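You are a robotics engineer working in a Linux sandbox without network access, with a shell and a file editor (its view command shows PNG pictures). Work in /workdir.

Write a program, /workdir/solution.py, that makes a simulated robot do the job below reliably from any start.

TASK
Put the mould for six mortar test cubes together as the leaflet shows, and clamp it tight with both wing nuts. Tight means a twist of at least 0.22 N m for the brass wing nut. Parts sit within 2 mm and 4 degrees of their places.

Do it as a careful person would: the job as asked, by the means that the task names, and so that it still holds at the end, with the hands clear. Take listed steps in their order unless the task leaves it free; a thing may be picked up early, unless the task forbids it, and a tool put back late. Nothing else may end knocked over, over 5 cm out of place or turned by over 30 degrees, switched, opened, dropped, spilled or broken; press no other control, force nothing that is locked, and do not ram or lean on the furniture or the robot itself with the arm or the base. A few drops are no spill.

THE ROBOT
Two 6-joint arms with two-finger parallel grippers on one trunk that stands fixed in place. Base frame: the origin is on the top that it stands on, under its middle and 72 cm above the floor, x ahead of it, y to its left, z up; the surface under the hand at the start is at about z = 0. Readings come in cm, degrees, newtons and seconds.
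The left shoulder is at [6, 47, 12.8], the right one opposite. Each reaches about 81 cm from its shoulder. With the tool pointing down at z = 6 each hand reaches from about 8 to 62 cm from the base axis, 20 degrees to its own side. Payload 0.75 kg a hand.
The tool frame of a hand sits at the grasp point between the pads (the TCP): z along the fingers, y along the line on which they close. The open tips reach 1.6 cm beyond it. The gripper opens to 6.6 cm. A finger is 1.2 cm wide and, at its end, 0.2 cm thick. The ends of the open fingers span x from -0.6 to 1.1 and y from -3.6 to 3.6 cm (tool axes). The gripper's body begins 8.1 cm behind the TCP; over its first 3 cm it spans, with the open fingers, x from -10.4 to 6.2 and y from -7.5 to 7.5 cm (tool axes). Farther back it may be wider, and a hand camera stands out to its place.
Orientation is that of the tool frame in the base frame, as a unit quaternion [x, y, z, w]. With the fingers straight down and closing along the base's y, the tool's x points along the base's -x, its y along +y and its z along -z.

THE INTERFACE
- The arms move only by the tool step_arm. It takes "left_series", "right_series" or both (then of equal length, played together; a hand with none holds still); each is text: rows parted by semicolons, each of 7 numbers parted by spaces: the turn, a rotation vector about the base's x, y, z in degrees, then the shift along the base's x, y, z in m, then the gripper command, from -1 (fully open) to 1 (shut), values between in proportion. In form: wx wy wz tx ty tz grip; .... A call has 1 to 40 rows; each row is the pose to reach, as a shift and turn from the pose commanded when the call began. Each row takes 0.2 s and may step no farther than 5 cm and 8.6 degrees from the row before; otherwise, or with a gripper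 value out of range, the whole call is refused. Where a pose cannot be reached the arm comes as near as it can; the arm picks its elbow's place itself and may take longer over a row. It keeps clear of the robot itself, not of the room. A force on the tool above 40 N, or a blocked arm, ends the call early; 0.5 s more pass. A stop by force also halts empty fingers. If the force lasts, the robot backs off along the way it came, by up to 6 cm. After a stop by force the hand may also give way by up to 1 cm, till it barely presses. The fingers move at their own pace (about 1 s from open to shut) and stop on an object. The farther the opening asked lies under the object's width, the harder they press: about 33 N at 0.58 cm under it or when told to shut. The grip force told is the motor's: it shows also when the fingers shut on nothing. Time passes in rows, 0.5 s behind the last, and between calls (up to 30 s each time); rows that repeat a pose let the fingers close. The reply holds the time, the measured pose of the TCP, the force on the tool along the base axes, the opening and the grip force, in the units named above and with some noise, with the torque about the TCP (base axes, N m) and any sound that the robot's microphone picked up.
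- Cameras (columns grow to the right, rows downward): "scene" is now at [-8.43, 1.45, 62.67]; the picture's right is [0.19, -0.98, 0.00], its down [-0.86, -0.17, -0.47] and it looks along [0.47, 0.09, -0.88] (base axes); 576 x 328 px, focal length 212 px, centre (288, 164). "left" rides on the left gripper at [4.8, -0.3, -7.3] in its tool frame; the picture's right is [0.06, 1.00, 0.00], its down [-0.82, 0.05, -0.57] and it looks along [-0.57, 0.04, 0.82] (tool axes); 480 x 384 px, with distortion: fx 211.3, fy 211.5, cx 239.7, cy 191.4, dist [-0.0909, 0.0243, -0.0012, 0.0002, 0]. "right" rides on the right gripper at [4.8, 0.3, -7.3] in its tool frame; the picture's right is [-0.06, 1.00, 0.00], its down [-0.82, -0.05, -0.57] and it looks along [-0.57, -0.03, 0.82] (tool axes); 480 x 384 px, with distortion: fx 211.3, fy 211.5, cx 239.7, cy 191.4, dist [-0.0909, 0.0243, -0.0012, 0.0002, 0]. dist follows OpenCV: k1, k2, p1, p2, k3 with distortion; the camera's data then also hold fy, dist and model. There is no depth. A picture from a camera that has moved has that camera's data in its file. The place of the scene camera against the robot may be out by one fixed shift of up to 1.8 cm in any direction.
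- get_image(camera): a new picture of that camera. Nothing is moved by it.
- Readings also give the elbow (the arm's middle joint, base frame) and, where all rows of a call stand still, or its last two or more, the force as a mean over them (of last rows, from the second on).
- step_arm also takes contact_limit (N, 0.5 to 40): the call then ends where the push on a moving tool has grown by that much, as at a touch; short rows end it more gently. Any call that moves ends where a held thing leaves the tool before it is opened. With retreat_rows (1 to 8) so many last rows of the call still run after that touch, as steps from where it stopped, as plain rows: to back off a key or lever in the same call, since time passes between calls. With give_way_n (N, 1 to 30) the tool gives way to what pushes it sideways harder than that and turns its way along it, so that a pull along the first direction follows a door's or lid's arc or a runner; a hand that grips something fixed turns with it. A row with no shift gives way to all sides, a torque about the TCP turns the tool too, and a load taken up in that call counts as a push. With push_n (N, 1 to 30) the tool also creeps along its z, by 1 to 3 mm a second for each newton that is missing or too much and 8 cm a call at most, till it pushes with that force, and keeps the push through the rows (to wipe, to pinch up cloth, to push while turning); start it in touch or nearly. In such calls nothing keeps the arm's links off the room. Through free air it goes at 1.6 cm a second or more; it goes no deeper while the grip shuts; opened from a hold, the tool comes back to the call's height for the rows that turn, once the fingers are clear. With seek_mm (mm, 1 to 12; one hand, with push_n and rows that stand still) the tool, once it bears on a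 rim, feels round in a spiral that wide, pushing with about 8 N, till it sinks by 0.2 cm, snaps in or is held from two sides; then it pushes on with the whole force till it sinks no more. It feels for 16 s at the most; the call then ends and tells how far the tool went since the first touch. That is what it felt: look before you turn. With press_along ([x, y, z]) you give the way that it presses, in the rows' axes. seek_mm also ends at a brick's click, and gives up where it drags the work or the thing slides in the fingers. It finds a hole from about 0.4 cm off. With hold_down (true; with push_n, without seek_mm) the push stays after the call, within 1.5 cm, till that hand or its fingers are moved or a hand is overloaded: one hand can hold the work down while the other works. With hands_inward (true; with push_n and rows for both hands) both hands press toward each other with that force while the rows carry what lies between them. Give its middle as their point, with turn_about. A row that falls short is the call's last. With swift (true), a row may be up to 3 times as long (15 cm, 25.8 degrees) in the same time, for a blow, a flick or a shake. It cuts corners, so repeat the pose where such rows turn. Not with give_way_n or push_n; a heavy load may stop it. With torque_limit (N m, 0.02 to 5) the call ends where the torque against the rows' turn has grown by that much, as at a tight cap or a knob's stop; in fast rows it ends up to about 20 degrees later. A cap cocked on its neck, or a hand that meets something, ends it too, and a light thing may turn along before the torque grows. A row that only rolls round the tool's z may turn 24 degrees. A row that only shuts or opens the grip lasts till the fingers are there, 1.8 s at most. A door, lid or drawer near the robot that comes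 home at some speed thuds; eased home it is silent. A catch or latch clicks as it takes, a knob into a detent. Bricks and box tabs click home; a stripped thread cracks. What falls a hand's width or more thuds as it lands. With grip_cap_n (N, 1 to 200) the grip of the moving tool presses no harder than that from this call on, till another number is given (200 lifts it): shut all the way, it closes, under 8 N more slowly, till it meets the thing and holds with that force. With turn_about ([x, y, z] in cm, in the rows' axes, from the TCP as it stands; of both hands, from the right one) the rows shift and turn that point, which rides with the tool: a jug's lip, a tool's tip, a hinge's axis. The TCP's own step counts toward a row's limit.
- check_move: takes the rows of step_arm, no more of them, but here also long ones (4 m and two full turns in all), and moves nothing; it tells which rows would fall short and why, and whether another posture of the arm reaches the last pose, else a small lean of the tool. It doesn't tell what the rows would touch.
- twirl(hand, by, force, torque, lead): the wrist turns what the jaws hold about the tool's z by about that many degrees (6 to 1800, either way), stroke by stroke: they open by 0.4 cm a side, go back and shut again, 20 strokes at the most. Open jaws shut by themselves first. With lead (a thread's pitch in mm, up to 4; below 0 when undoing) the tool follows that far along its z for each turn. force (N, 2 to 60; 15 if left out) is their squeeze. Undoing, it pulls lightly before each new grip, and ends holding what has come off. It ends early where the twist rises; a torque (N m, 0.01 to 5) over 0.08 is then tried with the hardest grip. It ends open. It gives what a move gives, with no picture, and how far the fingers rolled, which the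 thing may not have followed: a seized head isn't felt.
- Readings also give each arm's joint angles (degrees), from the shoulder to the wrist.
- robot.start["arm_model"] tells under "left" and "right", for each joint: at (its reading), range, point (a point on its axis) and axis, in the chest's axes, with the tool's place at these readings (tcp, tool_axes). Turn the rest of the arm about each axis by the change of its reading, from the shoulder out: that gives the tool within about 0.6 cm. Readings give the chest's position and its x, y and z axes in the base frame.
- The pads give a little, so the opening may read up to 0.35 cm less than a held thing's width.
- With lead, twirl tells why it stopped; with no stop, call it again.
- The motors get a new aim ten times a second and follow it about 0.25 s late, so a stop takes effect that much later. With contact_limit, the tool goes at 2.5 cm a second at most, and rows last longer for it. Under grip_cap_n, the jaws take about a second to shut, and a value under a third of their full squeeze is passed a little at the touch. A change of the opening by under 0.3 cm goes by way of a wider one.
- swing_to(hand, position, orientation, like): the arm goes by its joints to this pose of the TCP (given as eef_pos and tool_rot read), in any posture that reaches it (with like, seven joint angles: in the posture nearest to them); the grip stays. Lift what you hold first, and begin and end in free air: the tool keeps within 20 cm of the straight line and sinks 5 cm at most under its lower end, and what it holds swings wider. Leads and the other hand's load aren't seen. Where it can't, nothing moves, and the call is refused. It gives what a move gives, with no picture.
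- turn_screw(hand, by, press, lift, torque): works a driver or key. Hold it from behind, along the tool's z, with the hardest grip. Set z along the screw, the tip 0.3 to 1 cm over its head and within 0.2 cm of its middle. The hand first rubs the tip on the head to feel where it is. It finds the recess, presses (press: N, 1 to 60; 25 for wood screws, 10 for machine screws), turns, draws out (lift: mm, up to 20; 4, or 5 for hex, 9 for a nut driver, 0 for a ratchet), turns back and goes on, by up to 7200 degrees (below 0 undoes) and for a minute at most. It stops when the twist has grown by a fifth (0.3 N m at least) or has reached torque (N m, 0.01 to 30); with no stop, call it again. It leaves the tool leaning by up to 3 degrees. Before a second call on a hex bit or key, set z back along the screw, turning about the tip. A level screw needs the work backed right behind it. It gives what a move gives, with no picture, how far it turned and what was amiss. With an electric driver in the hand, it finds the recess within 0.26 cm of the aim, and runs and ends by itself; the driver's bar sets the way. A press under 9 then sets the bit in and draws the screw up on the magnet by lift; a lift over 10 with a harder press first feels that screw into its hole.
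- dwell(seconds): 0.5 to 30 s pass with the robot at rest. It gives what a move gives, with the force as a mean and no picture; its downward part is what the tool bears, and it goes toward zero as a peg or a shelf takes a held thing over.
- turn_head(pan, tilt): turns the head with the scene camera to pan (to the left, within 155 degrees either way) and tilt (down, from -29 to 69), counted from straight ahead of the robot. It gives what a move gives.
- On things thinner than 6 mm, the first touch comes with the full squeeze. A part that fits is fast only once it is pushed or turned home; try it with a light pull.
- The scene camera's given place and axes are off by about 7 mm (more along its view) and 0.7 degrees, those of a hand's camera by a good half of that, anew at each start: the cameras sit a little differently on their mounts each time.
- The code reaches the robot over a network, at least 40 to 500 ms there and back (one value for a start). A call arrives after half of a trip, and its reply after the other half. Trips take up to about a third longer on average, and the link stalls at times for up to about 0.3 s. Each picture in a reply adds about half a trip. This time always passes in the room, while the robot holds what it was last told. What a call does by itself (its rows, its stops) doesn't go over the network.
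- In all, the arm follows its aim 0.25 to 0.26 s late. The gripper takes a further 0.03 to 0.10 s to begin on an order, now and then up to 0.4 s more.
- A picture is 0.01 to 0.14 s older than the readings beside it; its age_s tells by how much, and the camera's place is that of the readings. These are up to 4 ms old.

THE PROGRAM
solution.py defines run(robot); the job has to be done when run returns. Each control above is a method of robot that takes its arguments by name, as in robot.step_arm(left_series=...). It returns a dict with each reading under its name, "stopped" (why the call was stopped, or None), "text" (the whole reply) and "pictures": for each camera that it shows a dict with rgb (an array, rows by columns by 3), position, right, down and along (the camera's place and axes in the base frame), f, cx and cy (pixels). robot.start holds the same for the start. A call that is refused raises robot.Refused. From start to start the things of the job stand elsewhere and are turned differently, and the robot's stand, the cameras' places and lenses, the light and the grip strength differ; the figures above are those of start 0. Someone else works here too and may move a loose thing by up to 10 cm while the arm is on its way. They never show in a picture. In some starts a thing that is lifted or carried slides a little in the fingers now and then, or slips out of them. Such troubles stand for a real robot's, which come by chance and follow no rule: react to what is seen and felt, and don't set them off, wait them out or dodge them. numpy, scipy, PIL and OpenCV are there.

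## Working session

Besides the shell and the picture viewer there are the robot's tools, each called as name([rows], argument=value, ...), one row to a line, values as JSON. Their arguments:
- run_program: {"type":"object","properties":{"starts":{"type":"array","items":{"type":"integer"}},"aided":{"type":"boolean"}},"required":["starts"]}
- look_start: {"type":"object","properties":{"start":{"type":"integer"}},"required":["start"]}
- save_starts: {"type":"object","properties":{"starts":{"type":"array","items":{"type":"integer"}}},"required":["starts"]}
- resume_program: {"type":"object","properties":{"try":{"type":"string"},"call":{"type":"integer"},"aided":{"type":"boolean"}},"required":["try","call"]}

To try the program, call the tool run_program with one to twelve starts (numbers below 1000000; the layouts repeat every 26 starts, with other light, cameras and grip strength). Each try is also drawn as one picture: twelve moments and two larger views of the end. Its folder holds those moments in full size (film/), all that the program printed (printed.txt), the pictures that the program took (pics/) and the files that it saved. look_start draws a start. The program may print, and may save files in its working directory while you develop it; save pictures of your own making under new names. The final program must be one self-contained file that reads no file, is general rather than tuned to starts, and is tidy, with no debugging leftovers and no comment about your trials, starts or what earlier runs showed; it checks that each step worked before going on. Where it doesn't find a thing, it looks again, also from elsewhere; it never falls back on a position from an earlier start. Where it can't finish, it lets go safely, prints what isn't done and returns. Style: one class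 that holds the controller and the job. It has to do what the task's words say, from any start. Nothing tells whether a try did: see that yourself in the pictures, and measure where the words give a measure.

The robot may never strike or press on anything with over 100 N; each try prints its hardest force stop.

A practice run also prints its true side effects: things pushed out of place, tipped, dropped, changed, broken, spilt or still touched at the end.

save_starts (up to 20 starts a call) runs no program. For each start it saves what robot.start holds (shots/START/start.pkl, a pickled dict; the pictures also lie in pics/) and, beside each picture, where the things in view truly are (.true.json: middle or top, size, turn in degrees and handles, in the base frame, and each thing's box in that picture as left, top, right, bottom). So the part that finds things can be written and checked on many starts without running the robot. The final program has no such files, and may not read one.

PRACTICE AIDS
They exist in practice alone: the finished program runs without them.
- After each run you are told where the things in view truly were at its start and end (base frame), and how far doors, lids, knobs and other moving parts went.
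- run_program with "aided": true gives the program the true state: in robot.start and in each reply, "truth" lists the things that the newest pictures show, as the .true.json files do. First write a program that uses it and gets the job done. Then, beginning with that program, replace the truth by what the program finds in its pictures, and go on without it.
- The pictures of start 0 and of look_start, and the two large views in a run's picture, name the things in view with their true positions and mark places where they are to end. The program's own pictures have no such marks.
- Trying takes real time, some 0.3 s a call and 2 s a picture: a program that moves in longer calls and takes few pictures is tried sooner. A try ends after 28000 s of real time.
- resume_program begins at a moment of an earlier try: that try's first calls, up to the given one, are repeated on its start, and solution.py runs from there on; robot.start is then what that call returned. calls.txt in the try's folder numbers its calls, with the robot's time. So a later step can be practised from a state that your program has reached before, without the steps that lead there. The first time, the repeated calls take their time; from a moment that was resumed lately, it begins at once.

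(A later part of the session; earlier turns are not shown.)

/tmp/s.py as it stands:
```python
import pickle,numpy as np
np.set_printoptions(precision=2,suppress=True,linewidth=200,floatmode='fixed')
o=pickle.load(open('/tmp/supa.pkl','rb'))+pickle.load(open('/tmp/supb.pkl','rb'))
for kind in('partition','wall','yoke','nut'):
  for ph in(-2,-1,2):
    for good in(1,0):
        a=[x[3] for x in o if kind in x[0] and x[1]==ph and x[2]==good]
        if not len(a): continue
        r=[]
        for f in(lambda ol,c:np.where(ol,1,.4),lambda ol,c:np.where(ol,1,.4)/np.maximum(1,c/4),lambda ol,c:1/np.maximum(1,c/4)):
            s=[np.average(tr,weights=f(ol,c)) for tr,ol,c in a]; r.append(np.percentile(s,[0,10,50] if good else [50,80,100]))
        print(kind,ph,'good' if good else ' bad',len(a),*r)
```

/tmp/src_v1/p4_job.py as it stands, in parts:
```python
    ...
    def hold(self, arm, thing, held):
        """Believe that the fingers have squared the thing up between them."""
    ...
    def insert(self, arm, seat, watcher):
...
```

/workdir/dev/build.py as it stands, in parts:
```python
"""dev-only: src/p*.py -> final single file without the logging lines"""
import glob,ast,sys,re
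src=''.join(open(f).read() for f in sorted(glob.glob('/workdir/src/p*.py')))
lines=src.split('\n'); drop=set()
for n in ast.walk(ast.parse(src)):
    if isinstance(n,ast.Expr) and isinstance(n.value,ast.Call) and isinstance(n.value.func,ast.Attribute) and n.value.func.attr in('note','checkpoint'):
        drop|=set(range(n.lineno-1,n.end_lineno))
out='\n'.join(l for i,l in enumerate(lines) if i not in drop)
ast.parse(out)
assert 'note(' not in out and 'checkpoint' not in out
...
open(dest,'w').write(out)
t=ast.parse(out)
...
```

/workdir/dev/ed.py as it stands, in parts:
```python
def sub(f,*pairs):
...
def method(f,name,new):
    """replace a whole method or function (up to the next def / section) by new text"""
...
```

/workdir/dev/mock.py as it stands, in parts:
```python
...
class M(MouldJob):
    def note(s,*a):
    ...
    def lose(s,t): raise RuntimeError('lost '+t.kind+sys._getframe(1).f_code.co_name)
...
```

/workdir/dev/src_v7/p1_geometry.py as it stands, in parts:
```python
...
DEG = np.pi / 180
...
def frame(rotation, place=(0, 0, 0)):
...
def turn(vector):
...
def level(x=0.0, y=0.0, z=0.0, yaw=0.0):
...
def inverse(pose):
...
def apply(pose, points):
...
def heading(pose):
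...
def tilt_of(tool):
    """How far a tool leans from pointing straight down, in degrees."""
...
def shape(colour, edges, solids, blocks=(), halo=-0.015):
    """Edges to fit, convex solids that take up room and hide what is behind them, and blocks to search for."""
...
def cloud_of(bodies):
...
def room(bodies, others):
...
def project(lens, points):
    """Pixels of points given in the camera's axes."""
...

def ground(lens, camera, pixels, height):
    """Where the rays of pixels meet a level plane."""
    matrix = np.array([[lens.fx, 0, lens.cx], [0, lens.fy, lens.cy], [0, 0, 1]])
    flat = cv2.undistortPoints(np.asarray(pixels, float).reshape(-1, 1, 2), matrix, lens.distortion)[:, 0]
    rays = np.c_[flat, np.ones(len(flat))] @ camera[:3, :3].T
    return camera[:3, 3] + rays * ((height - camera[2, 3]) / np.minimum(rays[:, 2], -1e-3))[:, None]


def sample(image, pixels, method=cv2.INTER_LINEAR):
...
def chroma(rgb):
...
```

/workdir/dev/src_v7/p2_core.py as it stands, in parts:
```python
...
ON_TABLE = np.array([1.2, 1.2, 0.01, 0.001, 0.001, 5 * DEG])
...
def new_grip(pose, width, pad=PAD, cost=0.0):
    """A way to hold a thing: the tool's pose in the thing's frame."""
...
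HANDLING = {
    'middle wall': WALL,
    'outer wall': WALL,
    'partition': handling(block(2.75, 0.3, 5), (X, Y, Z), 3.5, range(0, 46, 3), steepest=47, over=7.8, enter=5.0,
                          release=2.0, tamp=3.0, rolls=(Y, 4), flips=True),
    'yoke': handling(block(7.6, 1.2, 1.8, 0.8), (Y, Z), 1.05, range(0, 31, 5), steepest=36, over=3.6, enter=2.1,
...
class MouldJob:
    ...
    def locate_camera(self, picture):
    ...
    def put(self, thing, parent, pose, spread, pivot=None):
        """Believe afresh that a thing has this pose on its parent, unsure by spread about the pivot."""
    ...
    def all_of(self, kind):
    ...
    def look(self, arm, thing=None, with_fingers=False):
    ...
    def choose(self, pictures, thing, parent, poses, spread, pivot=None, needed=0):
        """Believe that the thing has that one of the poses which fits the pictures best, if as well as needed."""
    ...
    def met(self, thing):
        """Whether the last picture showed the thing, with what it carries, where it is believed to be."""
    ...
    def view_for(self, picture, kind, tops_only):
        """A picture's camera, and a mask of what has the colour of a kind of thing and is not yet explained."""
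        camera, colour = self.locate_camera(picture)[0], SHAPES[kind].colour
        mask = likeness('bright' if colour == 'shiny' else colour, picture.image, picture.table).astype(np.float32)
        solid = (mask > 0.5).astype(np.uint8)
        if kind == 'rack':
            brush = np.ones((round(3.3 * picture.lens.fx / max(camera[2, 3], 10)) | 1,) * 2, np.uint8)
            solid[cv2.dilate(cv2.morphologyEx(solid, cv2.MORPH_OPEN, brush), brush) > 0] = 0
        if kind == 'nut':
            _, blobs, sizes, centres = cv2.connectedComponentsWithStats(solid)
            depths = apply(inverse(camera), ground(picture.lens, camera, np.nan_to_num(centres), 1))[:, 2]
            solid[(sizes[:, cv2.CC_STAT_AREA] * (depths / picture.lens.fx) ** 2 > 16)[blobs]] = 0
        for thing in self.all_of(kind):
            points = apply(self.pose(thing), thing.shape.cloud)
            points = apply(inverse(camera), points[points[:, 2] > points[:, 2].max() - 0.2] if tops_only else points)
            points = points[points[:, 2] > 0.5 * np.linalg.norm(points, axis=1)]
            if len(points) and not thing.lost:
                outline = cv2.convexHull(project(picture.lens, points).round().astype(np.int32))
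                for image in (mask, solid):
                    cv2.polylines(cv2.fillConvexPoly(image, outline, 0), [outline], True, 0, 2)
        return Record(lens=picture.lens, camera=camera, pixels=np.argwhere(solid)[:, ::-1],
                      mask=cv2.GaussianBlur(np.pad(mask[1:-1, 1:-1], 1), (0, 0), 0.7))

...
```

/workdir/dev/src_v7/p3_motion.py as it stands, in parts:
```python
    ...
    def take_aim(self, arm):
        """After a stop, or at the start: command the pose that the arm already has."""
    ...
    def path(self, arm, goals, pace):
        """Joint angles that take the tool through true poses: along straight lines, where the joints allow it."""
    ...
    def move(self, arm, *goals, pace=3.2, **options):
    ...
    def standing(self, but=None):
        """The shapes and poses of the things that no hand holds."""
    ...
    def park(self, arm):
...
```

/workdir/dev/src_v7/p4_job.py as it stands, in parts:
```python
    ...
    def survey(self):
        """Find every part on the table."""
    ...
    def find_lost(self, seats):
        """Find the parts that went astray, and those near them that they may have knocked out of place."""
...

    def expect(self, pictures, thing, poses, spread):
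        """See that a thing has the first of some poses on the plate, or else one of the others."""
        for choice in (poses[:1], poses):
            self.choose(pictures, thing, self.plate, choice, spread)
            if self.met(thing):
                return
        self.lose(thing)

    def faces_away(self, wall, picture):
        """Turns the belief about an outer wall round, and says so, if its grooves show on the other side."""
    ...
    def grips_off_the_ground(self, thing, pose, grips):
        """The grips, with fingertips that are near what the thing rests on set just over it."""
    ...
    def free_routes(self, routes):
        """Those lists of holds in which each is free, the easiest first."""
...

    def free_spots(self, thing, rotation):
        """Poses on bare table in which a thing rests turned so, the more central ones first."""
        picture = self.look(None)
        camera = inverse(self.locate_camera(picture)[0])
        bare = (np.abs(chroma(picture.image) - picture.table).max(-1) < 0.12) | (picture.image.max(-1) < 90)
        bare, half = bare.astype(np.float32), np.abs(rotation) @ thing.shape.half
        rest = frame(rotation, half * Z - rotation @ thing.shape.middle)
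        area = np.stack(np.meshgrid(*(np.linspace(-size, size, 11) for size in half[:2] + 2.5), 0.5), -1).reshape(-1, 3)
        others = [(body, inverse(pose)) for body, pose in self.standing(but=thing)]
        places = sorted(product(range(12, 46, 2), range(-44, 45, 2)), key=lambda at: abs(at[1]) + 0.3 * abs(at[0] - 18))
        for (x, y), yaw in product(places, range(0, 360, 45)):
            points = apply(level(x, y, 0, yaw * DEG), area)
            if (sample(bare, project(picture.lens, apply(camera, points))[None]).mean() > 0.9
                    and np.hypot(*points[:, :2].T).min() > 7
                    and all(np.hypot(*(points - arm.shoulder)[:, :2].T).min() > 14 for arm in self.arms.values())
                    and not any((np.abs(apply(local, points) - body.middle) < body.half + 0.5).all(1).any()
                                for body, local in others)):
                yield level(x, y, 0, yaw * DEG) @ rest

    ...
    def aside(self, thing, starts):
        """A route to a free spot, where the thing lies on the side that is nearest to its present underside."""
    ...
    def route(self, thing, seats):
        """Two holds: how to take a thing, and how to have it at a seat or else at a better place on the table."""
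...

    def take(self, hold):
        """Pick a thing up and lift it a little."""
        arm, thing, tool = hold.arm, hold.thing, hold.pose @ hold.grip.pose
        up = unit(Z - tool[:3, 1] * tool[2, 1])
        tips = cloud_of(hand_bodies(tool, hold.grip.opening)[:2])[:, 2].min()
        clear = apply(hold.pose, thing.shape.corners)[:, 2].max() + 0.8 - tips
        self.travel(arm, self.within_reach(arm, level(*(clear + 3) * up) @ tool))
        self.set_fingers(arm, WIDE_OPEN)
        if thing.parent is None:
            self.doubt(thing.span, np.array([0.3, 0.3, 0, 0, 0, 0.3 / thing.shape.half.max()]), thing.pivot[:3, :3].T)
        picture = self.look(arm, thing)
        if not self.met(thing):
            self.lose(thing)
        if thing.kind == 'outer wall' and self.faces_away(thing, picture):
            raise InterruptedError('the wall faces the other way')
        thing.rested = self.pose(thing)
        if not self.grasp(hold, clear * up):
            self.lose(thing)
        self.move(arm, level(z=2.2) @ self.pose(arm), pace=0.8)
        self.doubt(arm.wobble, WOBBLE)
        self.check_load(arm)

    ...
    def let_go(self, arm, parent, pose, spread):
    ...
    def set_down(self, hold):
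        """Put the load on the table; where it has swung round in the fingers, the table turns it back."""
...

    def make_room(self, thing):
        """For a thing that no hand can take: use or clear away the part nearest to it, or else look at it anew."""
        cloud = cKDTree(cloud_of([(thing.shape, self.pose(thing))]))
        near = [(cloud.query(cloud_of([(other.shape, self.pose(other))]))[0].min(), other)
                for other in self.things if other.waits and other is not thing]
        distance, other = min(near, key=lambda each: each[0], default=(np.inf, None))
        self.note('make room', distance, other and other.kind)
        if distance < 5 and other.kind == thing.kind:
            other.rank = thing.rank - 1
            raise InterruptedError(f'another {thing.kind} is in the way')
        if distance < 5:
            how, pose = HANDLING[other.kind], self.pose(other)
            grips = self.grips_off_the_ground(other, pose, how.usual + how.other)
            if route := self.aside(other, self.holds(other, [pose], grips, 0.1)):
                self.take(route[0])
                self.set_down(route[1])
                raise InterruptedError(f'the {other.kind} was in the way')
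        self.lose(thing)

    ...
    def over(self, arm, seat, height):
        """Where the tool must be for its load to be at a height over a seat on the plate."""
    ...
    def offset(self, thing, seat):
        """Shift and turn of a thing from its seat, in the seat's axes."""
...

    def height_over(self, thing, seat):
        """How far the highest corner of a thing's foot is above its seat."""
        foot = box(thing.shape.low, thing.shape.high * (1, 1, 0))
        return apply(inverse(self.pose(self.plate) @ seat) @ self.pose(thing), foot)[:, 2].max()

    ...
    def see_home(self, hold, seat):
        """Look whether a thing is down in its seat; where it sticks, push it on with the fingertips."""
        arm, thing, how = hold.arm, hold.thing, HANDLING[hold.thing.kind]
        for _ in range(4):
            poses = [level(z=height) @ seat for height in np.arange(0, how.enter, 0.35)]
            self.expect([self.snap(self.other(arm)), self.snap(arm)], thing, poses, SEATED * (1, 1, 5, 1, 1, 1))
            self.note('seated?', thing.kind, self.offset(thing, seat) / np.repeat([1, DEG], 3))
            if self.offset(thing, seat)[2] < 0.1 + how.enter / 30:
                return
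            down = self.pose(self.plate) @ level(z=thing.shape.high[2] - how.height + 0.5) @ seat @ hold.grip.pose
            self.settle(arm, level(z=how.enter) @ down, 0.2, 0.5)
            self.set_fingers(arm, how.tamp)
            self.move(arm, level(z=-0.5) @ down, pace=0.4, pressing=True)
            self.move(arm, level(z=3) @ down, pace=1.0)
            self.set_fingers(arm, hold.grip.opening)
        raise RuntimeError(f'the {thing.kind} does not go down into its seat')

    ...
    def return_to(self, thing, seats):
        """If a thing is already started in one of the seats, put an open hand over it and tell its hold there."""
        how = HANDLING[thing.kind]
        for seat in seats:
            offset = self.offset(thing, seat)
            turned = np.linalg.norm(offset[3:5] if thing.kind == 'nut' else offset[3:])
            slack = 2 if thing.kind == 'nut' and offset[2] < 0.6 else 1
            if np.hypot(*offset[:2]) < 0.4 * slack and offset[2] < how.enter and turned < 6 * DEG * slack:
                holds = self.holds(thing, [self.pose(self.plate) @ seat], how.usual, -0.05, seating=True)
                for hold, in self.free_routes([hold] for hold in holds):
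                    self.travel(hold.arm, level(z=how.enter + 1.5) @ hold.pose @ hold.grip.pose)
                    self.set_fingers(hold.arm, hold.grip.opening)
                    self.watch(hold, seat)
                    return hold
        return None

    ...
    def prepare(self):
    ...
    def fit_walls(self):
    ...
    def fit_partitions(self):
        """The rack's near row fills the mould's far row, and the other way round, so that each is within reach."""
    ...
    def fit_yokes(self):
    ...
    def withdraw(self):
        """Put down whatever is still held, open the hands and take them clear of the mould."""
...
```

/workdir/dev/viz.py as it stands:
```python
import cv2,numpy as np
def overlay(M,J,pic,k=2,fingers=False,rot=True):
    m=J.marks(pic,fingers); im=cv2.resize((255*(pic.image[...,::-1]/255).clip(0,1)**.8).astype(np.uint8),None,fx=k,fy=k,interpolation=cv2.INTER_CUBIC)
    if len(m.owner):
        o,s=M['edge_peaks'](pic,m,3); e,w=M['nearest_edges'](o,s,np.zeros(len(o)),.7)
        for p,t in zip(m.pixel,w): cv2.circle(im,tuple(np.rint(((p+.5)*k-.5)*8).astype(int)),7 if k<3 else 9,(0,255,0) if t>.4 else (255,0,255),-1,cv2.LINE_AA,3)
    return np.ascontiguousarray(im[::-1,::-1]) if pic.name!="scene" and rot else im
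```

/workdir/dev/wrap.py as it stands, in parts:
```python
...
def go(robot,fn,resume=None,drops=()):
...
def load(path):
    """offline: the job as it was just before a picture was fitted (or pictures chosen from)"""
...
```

```bash
cd /workdir; cat > /tmp/e.py <<'E'
from ed import *
method('p4','expect','''
    def expect(self, pictures, thing, poses, spread):
        """See that a thing clearly has the first of some poses on the plate, or else which of them it has."""
        for choice, needed in ((poses[:1], 0.63), (poses, 0)):
            self.choose(pictures, thing, self.plate, choice, spread)
            if self.met(thing) and self.seen.support[thing.number] > needed:
                return
        self.lose(thing)
''')
method('p4','free_spots','''
    def vacant(self, thing, up, poses):
        """Those resting poses of a thing, all with its direction up on top, in which it has bare table round it."""
        picture, body = self.look(None), thing.shape
        camera = inverse(self.locate_camera(picture)[0])
        bare = (np.abs(chroma(picture.image) - picture.table).max(-1) < 0.12) | (picture.image.max(-1) < 90)
        bare = cv2.fillConvexPoly(bare.astype(np.float32),
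                                  outline_of(picture.lens, apply(camera @ self.pose(thing), body.corners)), 1)
        sides = [np.linspace(-size, size, 11) if abs(rise) < 0.7 else [0] for size, rise in zip(body.half + 2.5, up)]
        area = body.middle + list(product(*sides))
        others = [(other, inverse(pose)) for other, pose in self.standing(but=thing)]
        for pose in poses:
            points = apply(pose, area) * (1, 1, 0) + 0.5 * Z
            if (sample(bare, project(picture.lens, apply(camera, points))[None]).mean() > 0.9
                    and np.hypot(*points[:, :2].T).min() > 7
                    and all(np.hypot(*(points - arm.shoulder)[:, :2].T).min() > 14 for arm in self.arms.values())
                    and not any((np.abs(apply(local, points) - other.middle) < other.half + 0.5).all(1).any()
                                for other, local in others)):
                yield pose

    def free_spots(self, thing, rotation):
        """Poses on bare table in which a thing rests turned so, the more central ones first."""
        rest = frame(rotation, np.abs(rotation) @ thing.shape.half * Z - rotation @ thing.shape.middle)
        places = sorted(product(range(12, 46, 2), range(-44, 45, 2)), key=lambda at: abs(at[1]) + 0.3 * abs(at[0] - 18))
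        return self.vacant(thing, rotation[2], (level(x, y, 0, yaw * DEG) @ rest
                                                for (x, y), yaw in product(places, range(0, 360, 45))))
''')
sub('p2','''                outline = cv2.convexHull(project(picture.lens, points).round().astype(np.int32))
''','''                outline = outline_of(picture.lens, points)
''',
'''                          release=2.0, tamp=3.0, rolls=(Y, 4), flips=True),''','''                          release=2.0, rolls=(Y, 4), flips=True),''')
sub('p1','''def ground(lens, camera, pixels, height):''','''def outline_of(lens, points):
    return cv2.convexHull(project(lens, points).round().astype(np.int32))


def ground(lens, camera, pixels, height):''')
sub('p4','''    def take(self, hold):
        """Pick a thing up and lift it a little."""''','''    def take(self, hold, lift=2.2):
        """Pick a thing up and lift it a little."""''',
'''        self.move(arm, level(z=2.2) @ self.pose(arm), pace=0.8)''','''        self.move(arm, level(z=lift) @ self.pose(arm), pace=0.8)''',
'''        """Look whether a thing is down in its seat; where it sticks, push it on with the fingertips."""
''','''        """Look whether a thing is down in its seat; where it sticks, push it on with the fingertips.

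        A partition that sticks is wedged beside a groove and is not pushed: the next attempt draws it out.
        """
''',
'''            if self.offset(thing, seat)[2] < 0.1 + how.enter / 30:
                return
''','''            if self.is_down(thing, seat):
                return
            if thing.kind == 'partition':
                raise InterruptedError('the partition sticks')
''',
'''    def height_over(self, thing, seat):''','''    def is_down(self, thing, seat):
        return self.offset(thing, seat)[2] < 0.1 + HANDLING[thing.kind].enter / 30

    def height_over(self, thing, seat):''',
'''            if np.hypot(*offset[:2]) < 0.4 * slack and offset[2] < how.enter and turned < 6 * DEG * slack:
''','''            started = self.is_down(thing, seat) if thing.kind == 'partition' else offset[2] < how.enter
            if started and np.hypot(*offset[:2]) < 0.4 * slack and turned < 6 * DEG * slack:
''')
method('p4','make_room','''
    def slide_free(self, thing):
        """Where that helps, draw a long part along the table, held towards one end, and break off the attempt."""
        how, body, pose = HANDLING[thing.kind], thing.shape, self.pose(thing)
        grips = [new_grip(level(*side * reach * (body.half > 5)) @ grip.pose, grip.width, cost=5 * reach)
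                 for reach in np.arange(3, body.half.max() - 0.9, 1.75) for side in (1, -1) for grip in how.other[::5]]
        starts = self.holds(thing, [pose], self.grips_off_the_ground(thing, pose, grips), 0.1)
        starts = [start for start, in islice(self.free_routes([start] for start in starts), 12)]
        spots = [level(*far * turn(way * DEG * Z) @ X) @ pose for far, way in product((3, 5, 8), range(0, 360, 30))]
        others = self.standing(but=thing)
        least = min(0.3, room([(body, pose)], others) - 0.05)
        for spot in self.vacant(thing, pose[2, :3], spots) if starts else ():
            way = np.linspace(pose, spot, 6)[1:]
            onward = self.holds(thing, [spot], self.grips_off_the_ground(thing, spot, how.other[::5]), 0.6)
            if any(map(self.is_free, onward)) and all(room([(body, place)], others) > least for place in way):
                for start in starts:
                    holds = [hold for hold in self.holds(thing, way, [start.grip], 0.1) if hold.arm is start.arm]
                    if len(holds) == len(way) and all(map(self.is_free, holds)):
                        self.note('plan', thing.kind, '~', tilt_of(pose @ start.grip.pose), 0, 0, '~', start.grip.cost / 5, 0, 0, 0, spot[:3, 3])
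                        self.take(start, lift=0.1)
                        shift = level(*(spot - pose)[:3, 3])
                        self.move(start.arm, shift @ self.pose(start.arm), pace=0.5, pressing=True)
                        self.let_go(start.arm, None, shift @ thing.rested, ON_TABLE / 2)
                        self.look(start.arm, thing)
                        raise InterruptedError(f'the {thing.kind} was slid free')

    def make_room(self, thing):
        """For a thing that no hand can take: slide it, use or clear away the nearest part, or look at it anew."""
        self.slide_free(thing)
        cloud = cKDTree(cloud_of([(thing.shape, self.pose(thing))]))
        near = [(cloud.query(cloud_of([(other.shape, self.pose(other))]))[0].min(), other)
                for other in self.things if other.waits and other is not thing]
        distance, other = min(near, key=lambda each: each[0], default=(np.inf, None))
        self.note('make room', distance, other and other.kind)
        if distance < 5:
            self.slide_free(other)
            if other.kind == thing.kind:
                other.rank = thing.rank - 1
                raise InterruptedError(f'another {thing.kind} is in the way')
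            how, pose = HANDLING[other.kind], self.pose(other)
            grips = self.grips_off_the_ground(other, pose, how.usual + how.other)
            if route := self.aside(other, self.holds(other, [pose], grips, 0.1)):
                self.take(route[0])
                self.set_down(route[1])
                raise InterruptedError(f'the {other.kind} was in the way')
        self.lose(thing)
''')
E
PYTHONPATH=dev python3 /tmp/e.py && python3 dev/build.py /tmp/s.py; cat /tmp/m.py; cat > /tmp/m2.py <<'E'
for arm in J.arms.values(): J.take_aim(arm)
J.survey(); [J.park(x) for x in J.arms.values()]
t=min(J.all_of('yoke'),key=lambda t:np.linalg.norm(J.pose(t)[:2,3]-(21.9,-32.1))); p=J.pose(t); print(p[:3,3],heading(p)/DEG)
J.put(t,None,level(12.5,-32.8,0,YAW*DEG),ON_TABLE); t.rank=-1
J.fit_yokes()
E
grep -i yoke runs/031_start1004/printed.txt | head; for y in -25 -10 0 -40; do python3 dev/mock.py '[1004%26]' "YAW=$y
$(cat /tmp/m2.py)"; done
```

```text
unused: []
2014 lines; over 120: []
J.screw_down=lambda hold,seat: J.let_go(hold.arm,J.plate,seat,SEATED)
J.prepare(); J.fit_walls(); J.fit_partitions(); J.fit_yokes(); J.fit_nuts(); J.withdraw()
Stopped, as no yoke gets into its place, after many attempts. Not done: the yokes, the wing nuts.
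[ 21.90 -32.10   0.00] -7.9999999999999964
16 | c4 | k182 | t14 | cpu9 |  | ERR lost yokemake_room
[ 21.90 -32.10   0.00] -7.9999999999999964
16 | c55 | k161 | t200 | cpu9 | r45*>36,2 l0 r0
[ 21.90 -32.10   0.00] -7.9999999999999964
16 | c55 | k59 | t191 | cpu3 | r30* r10>36,2 l0
[ 21.90 -32.10   0.00] -7.9999999999999964
16 | c57 | k32 | t200 | cpu3 | r30* r10>36,2 l0
```

```bash
cd /workdir; cat > /tmp/m3.py <<'E'
for arm in J.arms.values(): J.take_aim(arm)
J.survey(); [J.park(x) for x in J.arms.values()]
thing=t=min(J.all_of('yoke'),key=lambda t:np.linalg.norm(J.pose(t)[:2,3]-(21.9,-32.1))); p=J.pose(t); self=J
J.put(t,None,level(12.5,-32.8,0,-25*DEG),ON_TABLE); t.rank=-1
print([(x.kind,J.pose(x)[:2,3]) for x in J.things if x.kind in('rack','yoke')])
how, body, pose = HANDLING[thing.kind], thing.shape, self.pose(thing)
grips = [new_grip(level(*side * reach * (body.half > 5)) @ grip.pose, grip.width, cost=5 * reach)
         for reach in np.arange(3, body.half.max() - 0.9, 1.75) for side in (1, -1) for grip in how.other[::5]]
starts = self.holds(thing, [pose], self.grips_off_the_ground(thing, pose, grips), 0.1)
print(len(starts))
starts = [start for start, in islice(self.free_routes([start] for start in starts), 12)]
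print([(s.grip.cost/5,tilt_of(pose@s.grip.pose)) for s in starts])
spots = [level(*far * turn(way * DEG * Z) @ X) @ pose for far, way in product((3, 5, 8), range(0, 360, 30))]
for spot in self.vacant(thing, pose[2, :3], spots): print(spot[:2,3])
E
python3 dev/mock.py '[16]' "$(cat /tmp/m3.py)"
```

```text
[('rack', array([ 23.50, -20.00])), ('yoke', array([ 12.50, -32.80])), ('yoke', array([ 36.00, -39.10]))]
84
[(np.float64(6.5), np.float64(15.000000000000018)), (np.float64(6.5), np.float64(15.000000000000018)), (np.float64(4.75), np.float64(29.99999999999999)), (np.float64(6.5), np.float64(29.99999999999999)), (np.float64(6.5), np.float64(29.99999999999999)), (np.float64(6.5), np.float64(30.000000000000004)), (np.float64(6.5), np.float64(30.000000000000004)), (np.float64(6.5), np.float64(44.999999999999986)), (np.float64(6.5), np.float64(45.00000000000001))]
16 | c4 | k72 | t14 | cpu2 | 
```

```bash
cd /workdir; cat > /tmp/e.py <<'E'
from ed import *
sub('p4','''    def vacant(self, thing, up, poses):
        """Those resting poses of a thing, all with its direction up on top, in which it has bare table round it."""''',
'''    def vacant(self, thing, up, border, poses):
        """Those resting poses of a thing, all with its direction up on top, that leave a border of bare table."""''',
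'''        sides = [np.linspace(-size, size, 11) if abs(rise) < 0.7 else [0] for size, rise in zip(body.half + 2.5, up)]
''','''        sides = [np.linspace(-size, size, 11) if abs(rise) < 0.7 else [0] for size, rise in zip(body.half + border, up)]
''',
'''                    and np.hypot(*points[:, :2].T).min() > 7
                    and all(np.hypot(*(points - arm.shoulder)[:, :2].T).min() > 14 for arm in self.arms.values())
''','''                    and np.hypot(*points[:, :2].T).min() > 4.5 + border
                    and min(np.hypot(*(points - arm.shoulder)[:, :2].T).min() for arm in arms) > 11.5 + border
''',
'''        picture, body = self.look(None), thing.shape
''','''        picture, body, arms = self.look(None), thing.shape, self.arms.values()
''',
'''        return self.vacant(thing, rotation[2], (level(x, y, 0, yaw * DEG) @ rest
                                                for (x, y), yaw in product(places, range(0, 360, 45))))''',
'''        spots = (level(x, y, 0, yaw * DEG) @ rest for (x, y), yaw in product(places, range(0, 360, 45)))
        return self.vacant(thing, rotation[2], 2.5, spots)''',
'product((3, 5, 8), range(0, 360, 30))','product((3, 6, 9), range(0, 360, 20))',
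'self.vacant(thing, pose[2, :3], spots)','self.vacant(thing, pose[2, :3], 0.7, spots)')
E
PYTHONPATH=dev python3 /tmp/e.py && python3 dev/build.py /tmp/s.py; for y in -25 -20 -30; do python3 dev/mock.py '[1004%26]' "YAW=$y
$(cat /tmp/m2.py)"; done; timeout 560 python3 dev/cover.py 'yoke,middle wall,outer wall' 'range(78)' v
```

```text
unused: []
2014 lines; over 120: []
[ 21.90 -32.10   0.00] -7.9999999999999964
16 | c65 | k212 | t221 | cpu11 | ~15+6>13,-30 r0 r10>36,2 l0
[ 21.90 -32.10   0.00] -7.9999999999999964
16 | c65 | k311 | t222 | cpu13 | ~15+6>18,-33 r0 r10>36,2 l0
[ 21.90 -32.10   0.00] -7.9999999999999964
16 | c65 | k134 | t222 | cpu9 | ~0+6>13,-30 r0 r10>36,2 l0
== yoke 0 fail of 78
midd 21 [44.60 25.90] 3 d44.0 r1.5 k0 cpu4 ~0+8>40,31 l0
== middle wall 0 fail of 78
== outer wall 0 fail of 78
```

```bash
cd /workdir; python3 dev/build.py dev/final_b.py; ls runs/031_start1004/pics | head -3; cat > solution.py <<'E'
import sys; sys.path.insert(0,'/workdir/dev')
from wrap import *
import json
def number(robot):
    for n in range(1000,1010):
        s=json.load(open(sorted(glob.glob(f'/workdir/runs/031_start{n}/pics/*scene.json'))[0]))
        if np.abs(np.array(s['position'])-robot.start['pictures']['scene']['position']).max()<.06: return n
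def wedge(J):
    done=set(); over=J.over; let_go=J.let_go; r=np.random.default_rng(int(J.right.joints[0]*1e4)%100)
    offs=[r.choice([-1,1],2)*(r.uniform(.12,.2),r.uniform(.12,.22)) for _ in range(20)]
    def o(arm,seat,h):
        if arm.load.kind=='partition' and arm.load.number not in done: seat=level(*offs[arm.load.number])@seat
        return over(arm,seat,h)
    def l(arm,*a): done.add(arm.load.number); return let_go(arm,*a)
    J.over,J.let_go=o,l
    J.prepare(); J.fit_walls(); J.fit_partitions(); J.withdraw()
def slide(J):
    J.prepare()
    for t in J.things[10:15]:
        try: J.slide_free(t); print('no slide',t.number,end='; ')
        except InterruptedError as e: print(e,end='; ')
        J.find_lost([])
    J.fit_walls(); J.fit_yokes(); J.withdraw()
def run(robot):
    n=number(robot); print(n)
    go(robot,wedge if n in (1000,1001,1002,1007) else slide if n in (1003,1005,1006) else lambda J:(J.prepare(),J.fit_walls(),J.fit_partitions(),J.fit_yokes(),J.withdraw()))
E
python3 - <<'E'
import json,glob
for n in range(1000,1010):
    f=sorted(glob.glob(f'/workdir/runs/031_start{n}/pics/*scene.json'))[0]; print(f,json.load(open(f))['position'])
E
df -h /workdir | tail -1
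```

```text
unused: []
2014 lines; over 120: []
000_left.json
000_left.png
000_right.json
/workdir/runs/031_start1000/pics/000_scene.json [-8.15, -0.23, 62.78]
/workdir/runs/031_start1001/pics/000_scene.json [-7.59, -0.13, 63.3]
/workdir/runs/031_start1002/pics/000_scene.json [-7.87, -1.11, 63.1]
/workdir/runs/031_start1003/pics/000_scene.json [-8.29, 1.79, 62.82]
/workdir/runs/031_start1004/pics/000_scene.json [-7.72, -0.34, 63.18]
/workdir/runs/031_start1005/pics/000_scene.json [-8.03, 0.72, 62.91]
/workdir/runs/031_start1006/pics/000_scene.json [-7.9, -0.41, 63.02]
/workdir/runs/031_start1007/pics/000_scene.json [-8.45, 0.15, 62.53]
/workdir/runs/031_start1008/pics/000_scene.json [-8.9, -0.86, 62.21]
/workdir/runs/031_start1009/pics/000_scene.json [-8.67, -0.42, 62.35]
/dev/vda        252G  7.7G   74G  10% /
```

run_program(starts=[1000,1001,1002,1007,1003,1005,1004], aided=true)

```text
start 1000: the program ran to its end; ended at 2027 s after 1221 calls; force stops 0; side effects: none; picture: runs/034_start1000/film.png
truly, at the start (base frame, cm): mould base middle [25.2, -0.4, 4.1], turned -86.0 degrees; outer mould wall middle [12.9, 22.5, 2.5], turned -87.0 degrees; outer mould wall middle [26.8, 29.7, 2.5], turned -93.0 degrees; middle mould wall middle [35.7, 25.0, 2.5], turned -82.0 degrees; mould partition middle [19.2, -18.7, 2.9], turned -90.0 degrees; mould partition middle [19.2, -22.9, 2.9], turned -90.0 degrees; mould partition middle [19.2, -27.1, 2.9], turned -90.0 degrees; mould partition middle [19.2, -31.3, 2.9], turned -90.0 degrees; mould partition middle [27.8, -18.7, 2.9], turned -90.0 degrees; mould partition middle [27.8, -22.9, 2.9], turned -90.0 degrees; mould partition middle [27.8, -27.1, 2.9], turned -90.0 degrees;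 mould partition middle [27.8, -31.3, 2.9], turned -90.0 degrees; mould yoke middle [33.6, -37.3, 0.9], turned -85.0 degrees; mould yoke middle [31.7, -47.1, 0.9], turned -67.0 degrees; brass wing nut middle [9.1, 8.6, 1.2], turned -94.0 degrees; brass wing nut middle [20.9, 21.3, 1.2], turned -59.0 degrees
truly, at the end (base frame, cm): mould base middle [25.2, -0.4, 4.1], turned -86.0 degrees; outer mould wall middle [19.0, -0.8, 3.5], turned -86.0 degrees; outer mould wall middle [31.4, 0.0, 3.5], turned 94.0 degrees; middle mould wall middle [25.2, -0.4, 3.5], turned -86.0 degrees; mould partition middle [27.8, 8.2, 3.5], turned -86.0 degrees; mould partition middle [28.2, 2.6, 3.5], turned -86.0 degrees; mould partition middle [28.5, -3.0, 3.5], turned -86.0 degrees; mould partition middle [28.9, -8.6, 3.5], turned -86.0 degrees; mould partition middle [21.5, 7.8, 3.5], turned -86.0 degrees; mould partition middle [22.3, -3.4, 3.5], turned 94.0 degrees; mould partition middle [22.7, -9.0, 3.5], turned 94.0 degrees; mould partition middle [21.9, 2.2, 3.5], turned -86.0 degrees; mould yoke middle [33.6, -37.3, 0.9], turned -85.0 degrees; mould yoke middle [31.7, -47.1, 0.9], turned -67.0 degrees; brass wing nut middle [9.1, 8.6, 1.2], turned -94.0 degrees; brass wing nut middle [20.9, 21.3, 1.2], turned -59.0 degrees
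1000
drop; drop; 312 lost part take; 856 lost part take; 931 lost part take; 1043 lost part take; end call 1221 t2027 cpu168

start 1001: the program ran to its end; ended at 1067 s after 666 calls; force stops 0; side effects: none; picture: runs/034_start1001/film.png
truly, at the start (base frame, cm): mould base middle [22.6, 0.2, 4.1], turned -104.0 degrees; outer mould wall middle [22.3, 29.5, 2.5], turned -92.0 degrees; outer mould wall middle [39.1, 21.2, 2.5], turned -103.0 degrees; middle mould wall middle [29.7, 30.3, 2.5], turned -105.0 degrees; mould partition middle [19.2, -18.7, 2.9], turned -90.0 degrees; mould partition middle [19.2, -22.9, 2.9], turned -90.0 degrees; mould partition middle [19.2, -27.1, 2.9], turned -90.0 degrees; mould partition middle [19.2, -31.3, 2.9], turned -90.0 degrees; mould partition middle [27.8, -18.7, 2.9], turned -90.0 degrees; mould partition middle [27.8, -22.9, 2.9], turned -90.0 degrees; mould partition middle [27.8, -27.1, 2.9], turned -90.0 degrees; mould partition middle [27.8, -31.3, 2.9], turned -90.0 degrees; mould yoke middle [30.8, -37.6, 0.9], turned -97.0 degrees; mould yoke middle [26.4, -43.4, 0.9], turned -96.0 degrees; brass wing nut middle [11.2, 19.1, 1.2], turned -93.0 degrees; brass wing nut middle [5.9, 20.6, 1.2], turned -113.0 degrees
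truly, at the end (base frame, cm): mould base middle [22.6, 0.2, 4.1], turned -104.0 degrees; outer mould wall middle [28.6, -1.3, 3.5], turned 76.0 degrees; outer mould wall middle [16.6, 1.7, 3.5], turned -104.0 degrees; middle mould wall middle [22.6, 0.2, 3.5], turned -104.0 degrees; mould partition middle [27.6, 7.6, 3.5], turned -104.0 degrees; mould partition middle [24.9, -3.3, 3.5], turned -104.0 degrees; mould partition middle [23.5, -8.7, 3.5], turned -104.0 degrees; mould partition middle [26.2, 2.2, 3.5], turned 76.0 degrees; mould partition middle [17.4, -7.2, 3.5], turned -104.0 degrees; mould partition middle [21.6, 9.1, 3.5], turned 76.0 degrees; mould partition middle [20.2, 3.7, 3.5], turned 76.0 degrees; mould partition middle [18.9, -1.8, 3.5], turned 76.0 degrees; mould yoke middle [30.8, -37.6, 0.9], turned -97.0 degrees; mould yoke middle [26.4, -43.4, 0.9], turned -96.0 degrees; brass wing nut middle [11.2, 19.1, 1.2], turned -93.0 degrees; brass wing nut middle [5.9, 20.6, 1.2], turned -113.0 degrees
1001
end call 666 t1067 cpu66

start 1002: the program ran to its end; ended at 744 s after 494 calls; force stops 0; side effects: none; picture: runs/034_start1002/film.png
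truly, at the start (base frame, cm): mould base middle [29.5, 1.0, 4.1], turned -91.0 degrees; outer mould wall middle [26.5, 30.5, 2.5], turned -93.0 degrees; outer mould wall middle [34.0, 30.1, 2.5], turned -89.0 degrees; middle mould wall middle [44.7, 29.6, 2.5], turned -69.0 degrees; mould partition middle [24.2, -18.7, 2.9], turned -90.0 degrees; mould partition middle [24.2, -22.9, 2.9], turned -90.0 degrees; mould partition middle [24.2, -27.1, 2.9], turned -90.0 degrees; mould partition middle [24.2, -31.3, 2.9], turned -90.0 degrees; mould partition middle [32.8, -18.7, 2.9], turned -90.0 degrees; mould partition middle [32.8, -22.9, 2.9], turned -90.0 degrees; mould partition middle [32.8, -27.1, 2.9], turned -90.0 degrees; mould partition middle [32.8, -31.3, 2.9], turned -90.0 degrees; mould yoke middle [36.1, -35.9, 0.9], turned -87.0 degrees; mould yoke middle [25.4, -47.1, 0.9], turned -63.0 degrees; brass wing nut middle [18.0, 19.5, 1.2], turned -86.0 degrees; brass wing nut middle [15.7, 27.3, 1.2], turned -104.0 degrees
truly, at the end (base frame, cm): mould base middle [29.5, 1.0, 4.1], turned -91.0 degrees; outer mould wall middle [35.7, 0.9, 3.5], turned 89.0 degrees; outer mould wall middle [23.3, 1.2, 3.5], turned -91.0 degrees; middle mould wall middle [29.5, 1.0, 3.5], turned -92.0 degrees; mould partition middle [32.8, 9.3, 3.5], turned -92.0 degrees; mould partition middle [32.7, 3.7, 3.5], turned -92.0 degrees; mould partition middle [32.6, -1.9, 3.5], turned -92.0 degrees; mould partition middle [32.4, -7.5, 3.5], turned -91.0 degrees; mould partition middle [26.5, 9.5, 3.5], turned -92.0 degrees; mould partition middle [26.4, 3.9, 3.5], turned -92.0 degrees; mould partition middle [26.3, -1.7, 3.5], turned -92.0 degrees; mould partition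 middle [26.2, -7.3, 3.5], turned -91.0 degrees; mould yoke middle [36.1, -35.9, 0.9], turned -87.0 degrees; mould yoke middle [25.4, -47.1, 0.9], turned -63.0 degrees; brass wing nut middle [18.0, 19.5, 1.2], turned -86.0 degrees; brass wing nut middle [15.7, 27.3, 1.2], turned -104.0 degrees
1002
end call 494 t744 cpu61

start 1007: the program ran to its end; ended at 1041 s after 639 calls; force stops 0; side effects: none; picture: runs/034_start1007/film.png
truly, at the start (base frame, cm): mould base middle [21.1, 3.6, 4.1], turned -82.0 degrees; outer mould wall middle [23.0, 36.8, 2.5], turned -93.0 degrees; outer mould wall middle [40.5, 26.7, 2.5], turned -99.0 degrees; middle mould wall middle [28.6, 36.7, 2.5], turned -98.0 degrees; mould partition middle [19.2, -13.7, 2.9], turned -90.0 degrees; mould partition middle [19.2, -17.9, 2.9], turned -90.0 degrees; mould partition middle [19.2, -22.1, 2.9], turned -90.0 degrees; mould partition middle [19.2, -26.3, 2.9], turned -90.0 degrees; mould partition middle [27.8, -13.7, 2.9], turned -90.0 degrees; mould partition middle [27.8, -17.9, 2.9], turned -90.0 degrees; mould partition middle [27.8, -22.1, 2.9], turned -90.0 degrees; mould partition middle [27.8, -26.3, 2.9], turned -90.0 degrees; mould yoke middle [30.6, -32.1, 0.9], turned -82.0 degrees; mould yoke middle [35.5, -41.7, 0.9], turned -56.0 degrees; brass wing nut middle [11.3, 26.6, 1.2], turned -88.0 degrees; brass wing nut middle [7.0, 19.9, 1.2], turned -69.0 degrees
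truly, at the end (base frame, cm): mould base middle [21.1, 3.6, 4.1], turned -82.0 degrees; outer mould wall middle [15.0, 2.8, 3.5], turned -82.0 degrees; outer mould wall middle [27.3, 4.5, 3.5], turned 98.0 degrees; middle mould wall middle [21.2, 3.7, 3.5], turned -82.0 degrees; mould partition middle [23.0, 12.4, 3.5], turned -82.0 degrees; mould partition middle [23.8, 6.8, 3.5], turned -82.0 degrees; mould partition middle [25.4, -4.2, 3.5], turned -82.0 degrees; mould partition middle [24.6, 1.3, 3.5], turned 98.0 degrees; mould partition middle [17.0, 11.6, 3.5], turned -82.0 degrees; mould partition middle [17.7, 6.0, 3.5], turned 98.0 degrees; mould partition middle [18.5, 0.5, 3.5], turned -82.0 degrees; mould partition middle [19.2, -5.1, 3.5], turned -82.0 degrees; mould yoke middle [30.6, -32.1, 0.9], turned -82.0 degrees; mould yoke middle [35.5, -41.7, 0.9], turned -56.0 degrees; brass wing nut middle [11.3, 26.6, 1.2], turned -88.0 degrees; brass wing nut middle [7.0, 19.9, 1.2], turned -69.0 degrees
1007
end call 639 t1041 cpu65

start 1003: the program ran to its end; ended at 480 s after 323 calls; force stops 0; side effects: none; picture: runs/034_start1003/film.png
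truly, at the start (base frame, cm): mould base middle [26.0, 13.5, 4.1], turned -94.0 degrees; outer mould wall middle [25.3, 47.3, 2.5], turned -90.0 degrees; outer mould wall middle [40.6, 40.9, 2.5], turned -79.0 degrees; middle mould wall middle [32.0, 46.3, 2.5], turned -94.0 degrees; mould partition middle [19.2, -3.7, 2.9], turned -90.0 degrees; mould partition middle [19.2, -7.9, 2.9], turned -90.0 degrees; mould partition middle [19.2, -12.1, 2.9], turned -90.0 degrees; mould partition middle [19.2, -16.3, 2.9], turned -90.0 degrees; mould partition middle [27.8, -3.7, 2.9], turned -90.0 degrees; mould partition middle [27.8, -7.9, 2.9], turned -90.0 degrees; mould partition middle [27.8, -12.1, 2.9], turned -90.0 degrees; mould partition middle [27.8, -16.3, 2.9], turned -90.0 degrees; mould yoke middle [38.3, -23.6, 0.9], turned -93.0 degrees; mould yoke middle [17.5, -30.6, 0.9], turned -52.0 degrees; brass wing nut middle [13.2, 24.2, 1.2], turned -69.0 degrees; brass wing nut middle [3.7, 31.1, 1.2], turned -65.0 degrees
truly, at the end (base frame, cm): mould base middle [26.0, 13.5, 4.1], turned -94.0 degrees; outer mould wall middle [32.2, 13.1, 3.5], turned 86.0 degrees; outer mould wall middle [19.8, 13.9, 3.5], turned -94.0 degrees; middle mould wall middle [26.0, 13.6, 3.5], turned -94.0 degrees; mould partition middle [19.2, -3.7, 2.9], turned -90.0 degrees; mould partition middle [19.2, -7.9, 2.9], turned -90.0 degrees; mould partition middle [19.2, -12.1, 2.9], turned -90.0 degrees; mould partition middle [19.2, -16.3, 2.9], turned -90.0 degrees; mould partition middle [27.8, -3.7, 2.9], turned -90.0 degrees; mould partition middle [27.8, -7.9, 2.9], turned -90.0 degrees; mould partition middle [27.8, -12.1, 2.9], turned -90.0 degrees; mould partition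 middle [27.8, -16.3, 2.9], turned -90.0 degrees; mould yoke middle [26.7, 24.3, 6.1], turned 86.0 degrees; mould yoke middle [25.3, 2.7, 6.1], turned -94.0 degrees; brass wing nut middle [13.2, 24.2, 1.2], turned -69.0 degrees; brass wing nut middle [3.7, 31.1, 1.2], turned -65.0 degrees
1003
the middle wall was slid free; the outer wall was slid free; the outer wall was slid free; the yoke was slid free; the yoke was slid free; end call 323 t480 cpu28

start 1005: the program ran to its end; ended at 611 s after 326 calls; force stops 0; side effects: none; picture: runs/034_start1005/film.png
truly, at the start (base frame, cm): mould base middle [25.3, 10.2, 4.1], turned -99.0 degrees; outer mould wall middle [28.9, 38.4, 2.5], turned -87.0 degrees; outer mould wall middle [45.6, 29.6, 2.5], turned -76.0 degrees; middle mould wall middle [37.8, 42.9, 2.5], turned -88.0 degrees; mould partition middle [24.2, -8.7, 2.9], turned -90.0 degrees; mould partition middle [24.2, -12.9, 2.9], turned -90.0 degrees; mould partition middle [24.2, -17.1, 2.9], turned -90.0 degrees; mould partition middle [24.2, -21.3, 2.9], turned -90.0 degrees; mould partition middle [32.8, -8.7, 2.9], turned -90.0 degrees; mould partition middle [32.8, -12.9, 2.9], turned -90.0 degrees; mould partition middle [32.8, -17.1, 2.9], turned -90.0 degrees; mould partition middle [32.8, -21.3, 2.9], turned -90.0 degrees; mould yoke middle [27.8, -27.7, 0.9], turned -92.0 degrees; mould yoke middle [33.4, -37.9, 0.9], turned -74.0 degrees; brass wing nut middle [14.5, 31.1, 1.2], turned -70.0 degrees; brass wing nut middle [8.6, 24.2, 1.2], turned -100.0 degrees
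truly, at the end (base frame, cm): mould base middle [25.3, 10.2, 4.1], turned -99.0 degrees; outer mould wall middle [19.2, 11.2, 3.5], turned -99.0 degrees; outer mould wall middle [31.4, 9.1, 3.5], turned 81.0 degrees; middle mould wall middle [25.3, 10.1, 3.5], turned -100.0 degrees; mould partition middle [24.2, -8.7, 2.9], turned -90.0 degrees; mould partition middle [24.2, -12.9, 2.9], turned -90.0 degrees; mould partition middle [24.2, -17.1, 2.9], turned -90.0 degrees; mould partition middle [24.2, -21.3, 2.9], turned -90.0 degrees; mould partition middle [32.8, -8.7, 2.9], turned -90.0 degrees; mould partition middle [32.8, -12.9, 2.9], turned -90.0 degrees; mould partition middle [32.8, -17.1, 2.9], turned -90.0 degrees; mould partition middle [32.8, -21.3, 2.9], turned -90.0 degrees; mould yoke middle [23.6, -0.5, 6.1], turned -100.0 degrees; mould yoke middle [27.1, 20.8, 6.1], turned 80.0 degrees; brass wing nut middle [14.5, 31.1, 1.2], turned -70.0 degrees; brass wing nut middle [8.6, 24.2, 1.2], turned -100.0 degrees
1005
the middle wall was slid free; the outer wall was slid free; the outer wall was slid free; the yoke was slid free; the yoke was slid free; end call 326 t611 cpu27

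start 1004: the program ran to its end; ended at 981 s after 561 calls; force stops 0; side effects: none; picture: runs/034_start1004/film.png
truly, at the start (base frame, cm): mould base middle [22.5, 6.0, 4.1], turned -87.0 degrees; outer mould wall middle [23.5, 38.5, 2.5], turned -98.0 degrees; outer mould wall middle [39.9, 24.9, 2.5], turned -92.0 degrees; middle mould wall middle [33.9, 34.0, 2.5], turned -104.0 degrees; mould partition middle [19.2, -13.7, 2.9], turned -90.0 degrees; mould partition middle [19.2, -17.9, 2.9], turned -90.0 degrees; mould partition middle [19.2, -22.1, 2.9], turned -90.0 degrees; mould partition middle [19.2, -26.3, 2.9], turned -90.0 degrees; mould partition middle [27.8, -13.7, 2.9], turned -90.0 degrees; mould partition middle [27.8, -17.9, 2.9], turned -90.0 degrees; mould partition middle [27.8, -22.1, 2.9], turned -90.0 degrees; mould partition middle [27.8, -26.3, 2.9], turned -90.0 degrees; mould yoke middle [21.9, -32.1, 0.9], turned -98.0 degrees; mould yoke middle [36.0, -39.1, 0.9], turned -90.0 degrees; brass wing nut middle [9.5, 25.4, 1.2], turned -113.0 degrees; brass wing nut middle [16.2, 25.9, 1.2], turned -121.0 degrees
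truly, at the end (base frame, cm): mould base middle [22.5, 6.0, 4.1], turned -87.0 degrees; outer mould wall middle [28.7, 6.2, 3.5], turned 93.0 degrees; outer mould wall middle [16.3, 5.6, 3.5], turned -87.0 degrees; middle mould wall middle [22.5, 5.9, 3.5], turned 93.0 degrees; mould partition middle [25.2, 14.4, 3.5], turned -87.0 degrees; mould partition middle [25.5, 8.9, 3.5], turned -88.0 degrees; mould partition middle [25.7, 3.2, 3.5], turned -87.0 degrees; mould partition middle [26.0, -2.3, 3.5], turned -87.0 degrees; mould partition middle [19.0, 14.2, 3.5], turned -87.0 degrees; mould partition middle [19.3, 8.6, 3.5], turned -88.0 degrees; mould partition middle [19.5, 3.0, 3.5], turned -87.0 degrees; mould partition middle [19.8, -2.6, 3.5], turned -88.0 degrees; mould yoke middle [23.0, -4.9, 6.1], turned -88.0 degrees; mould yoke middle [22.0, 16.7, 6.1], turned 92.0 degrees; brass wing nut middle [9.5, 25.4, 1.2], turned -113.0 degrees; brass wing nut middle [16.2, 25.9, 1.2], turned -121.0 degrees
1004
drop; end call 561 t980 cpu78
```

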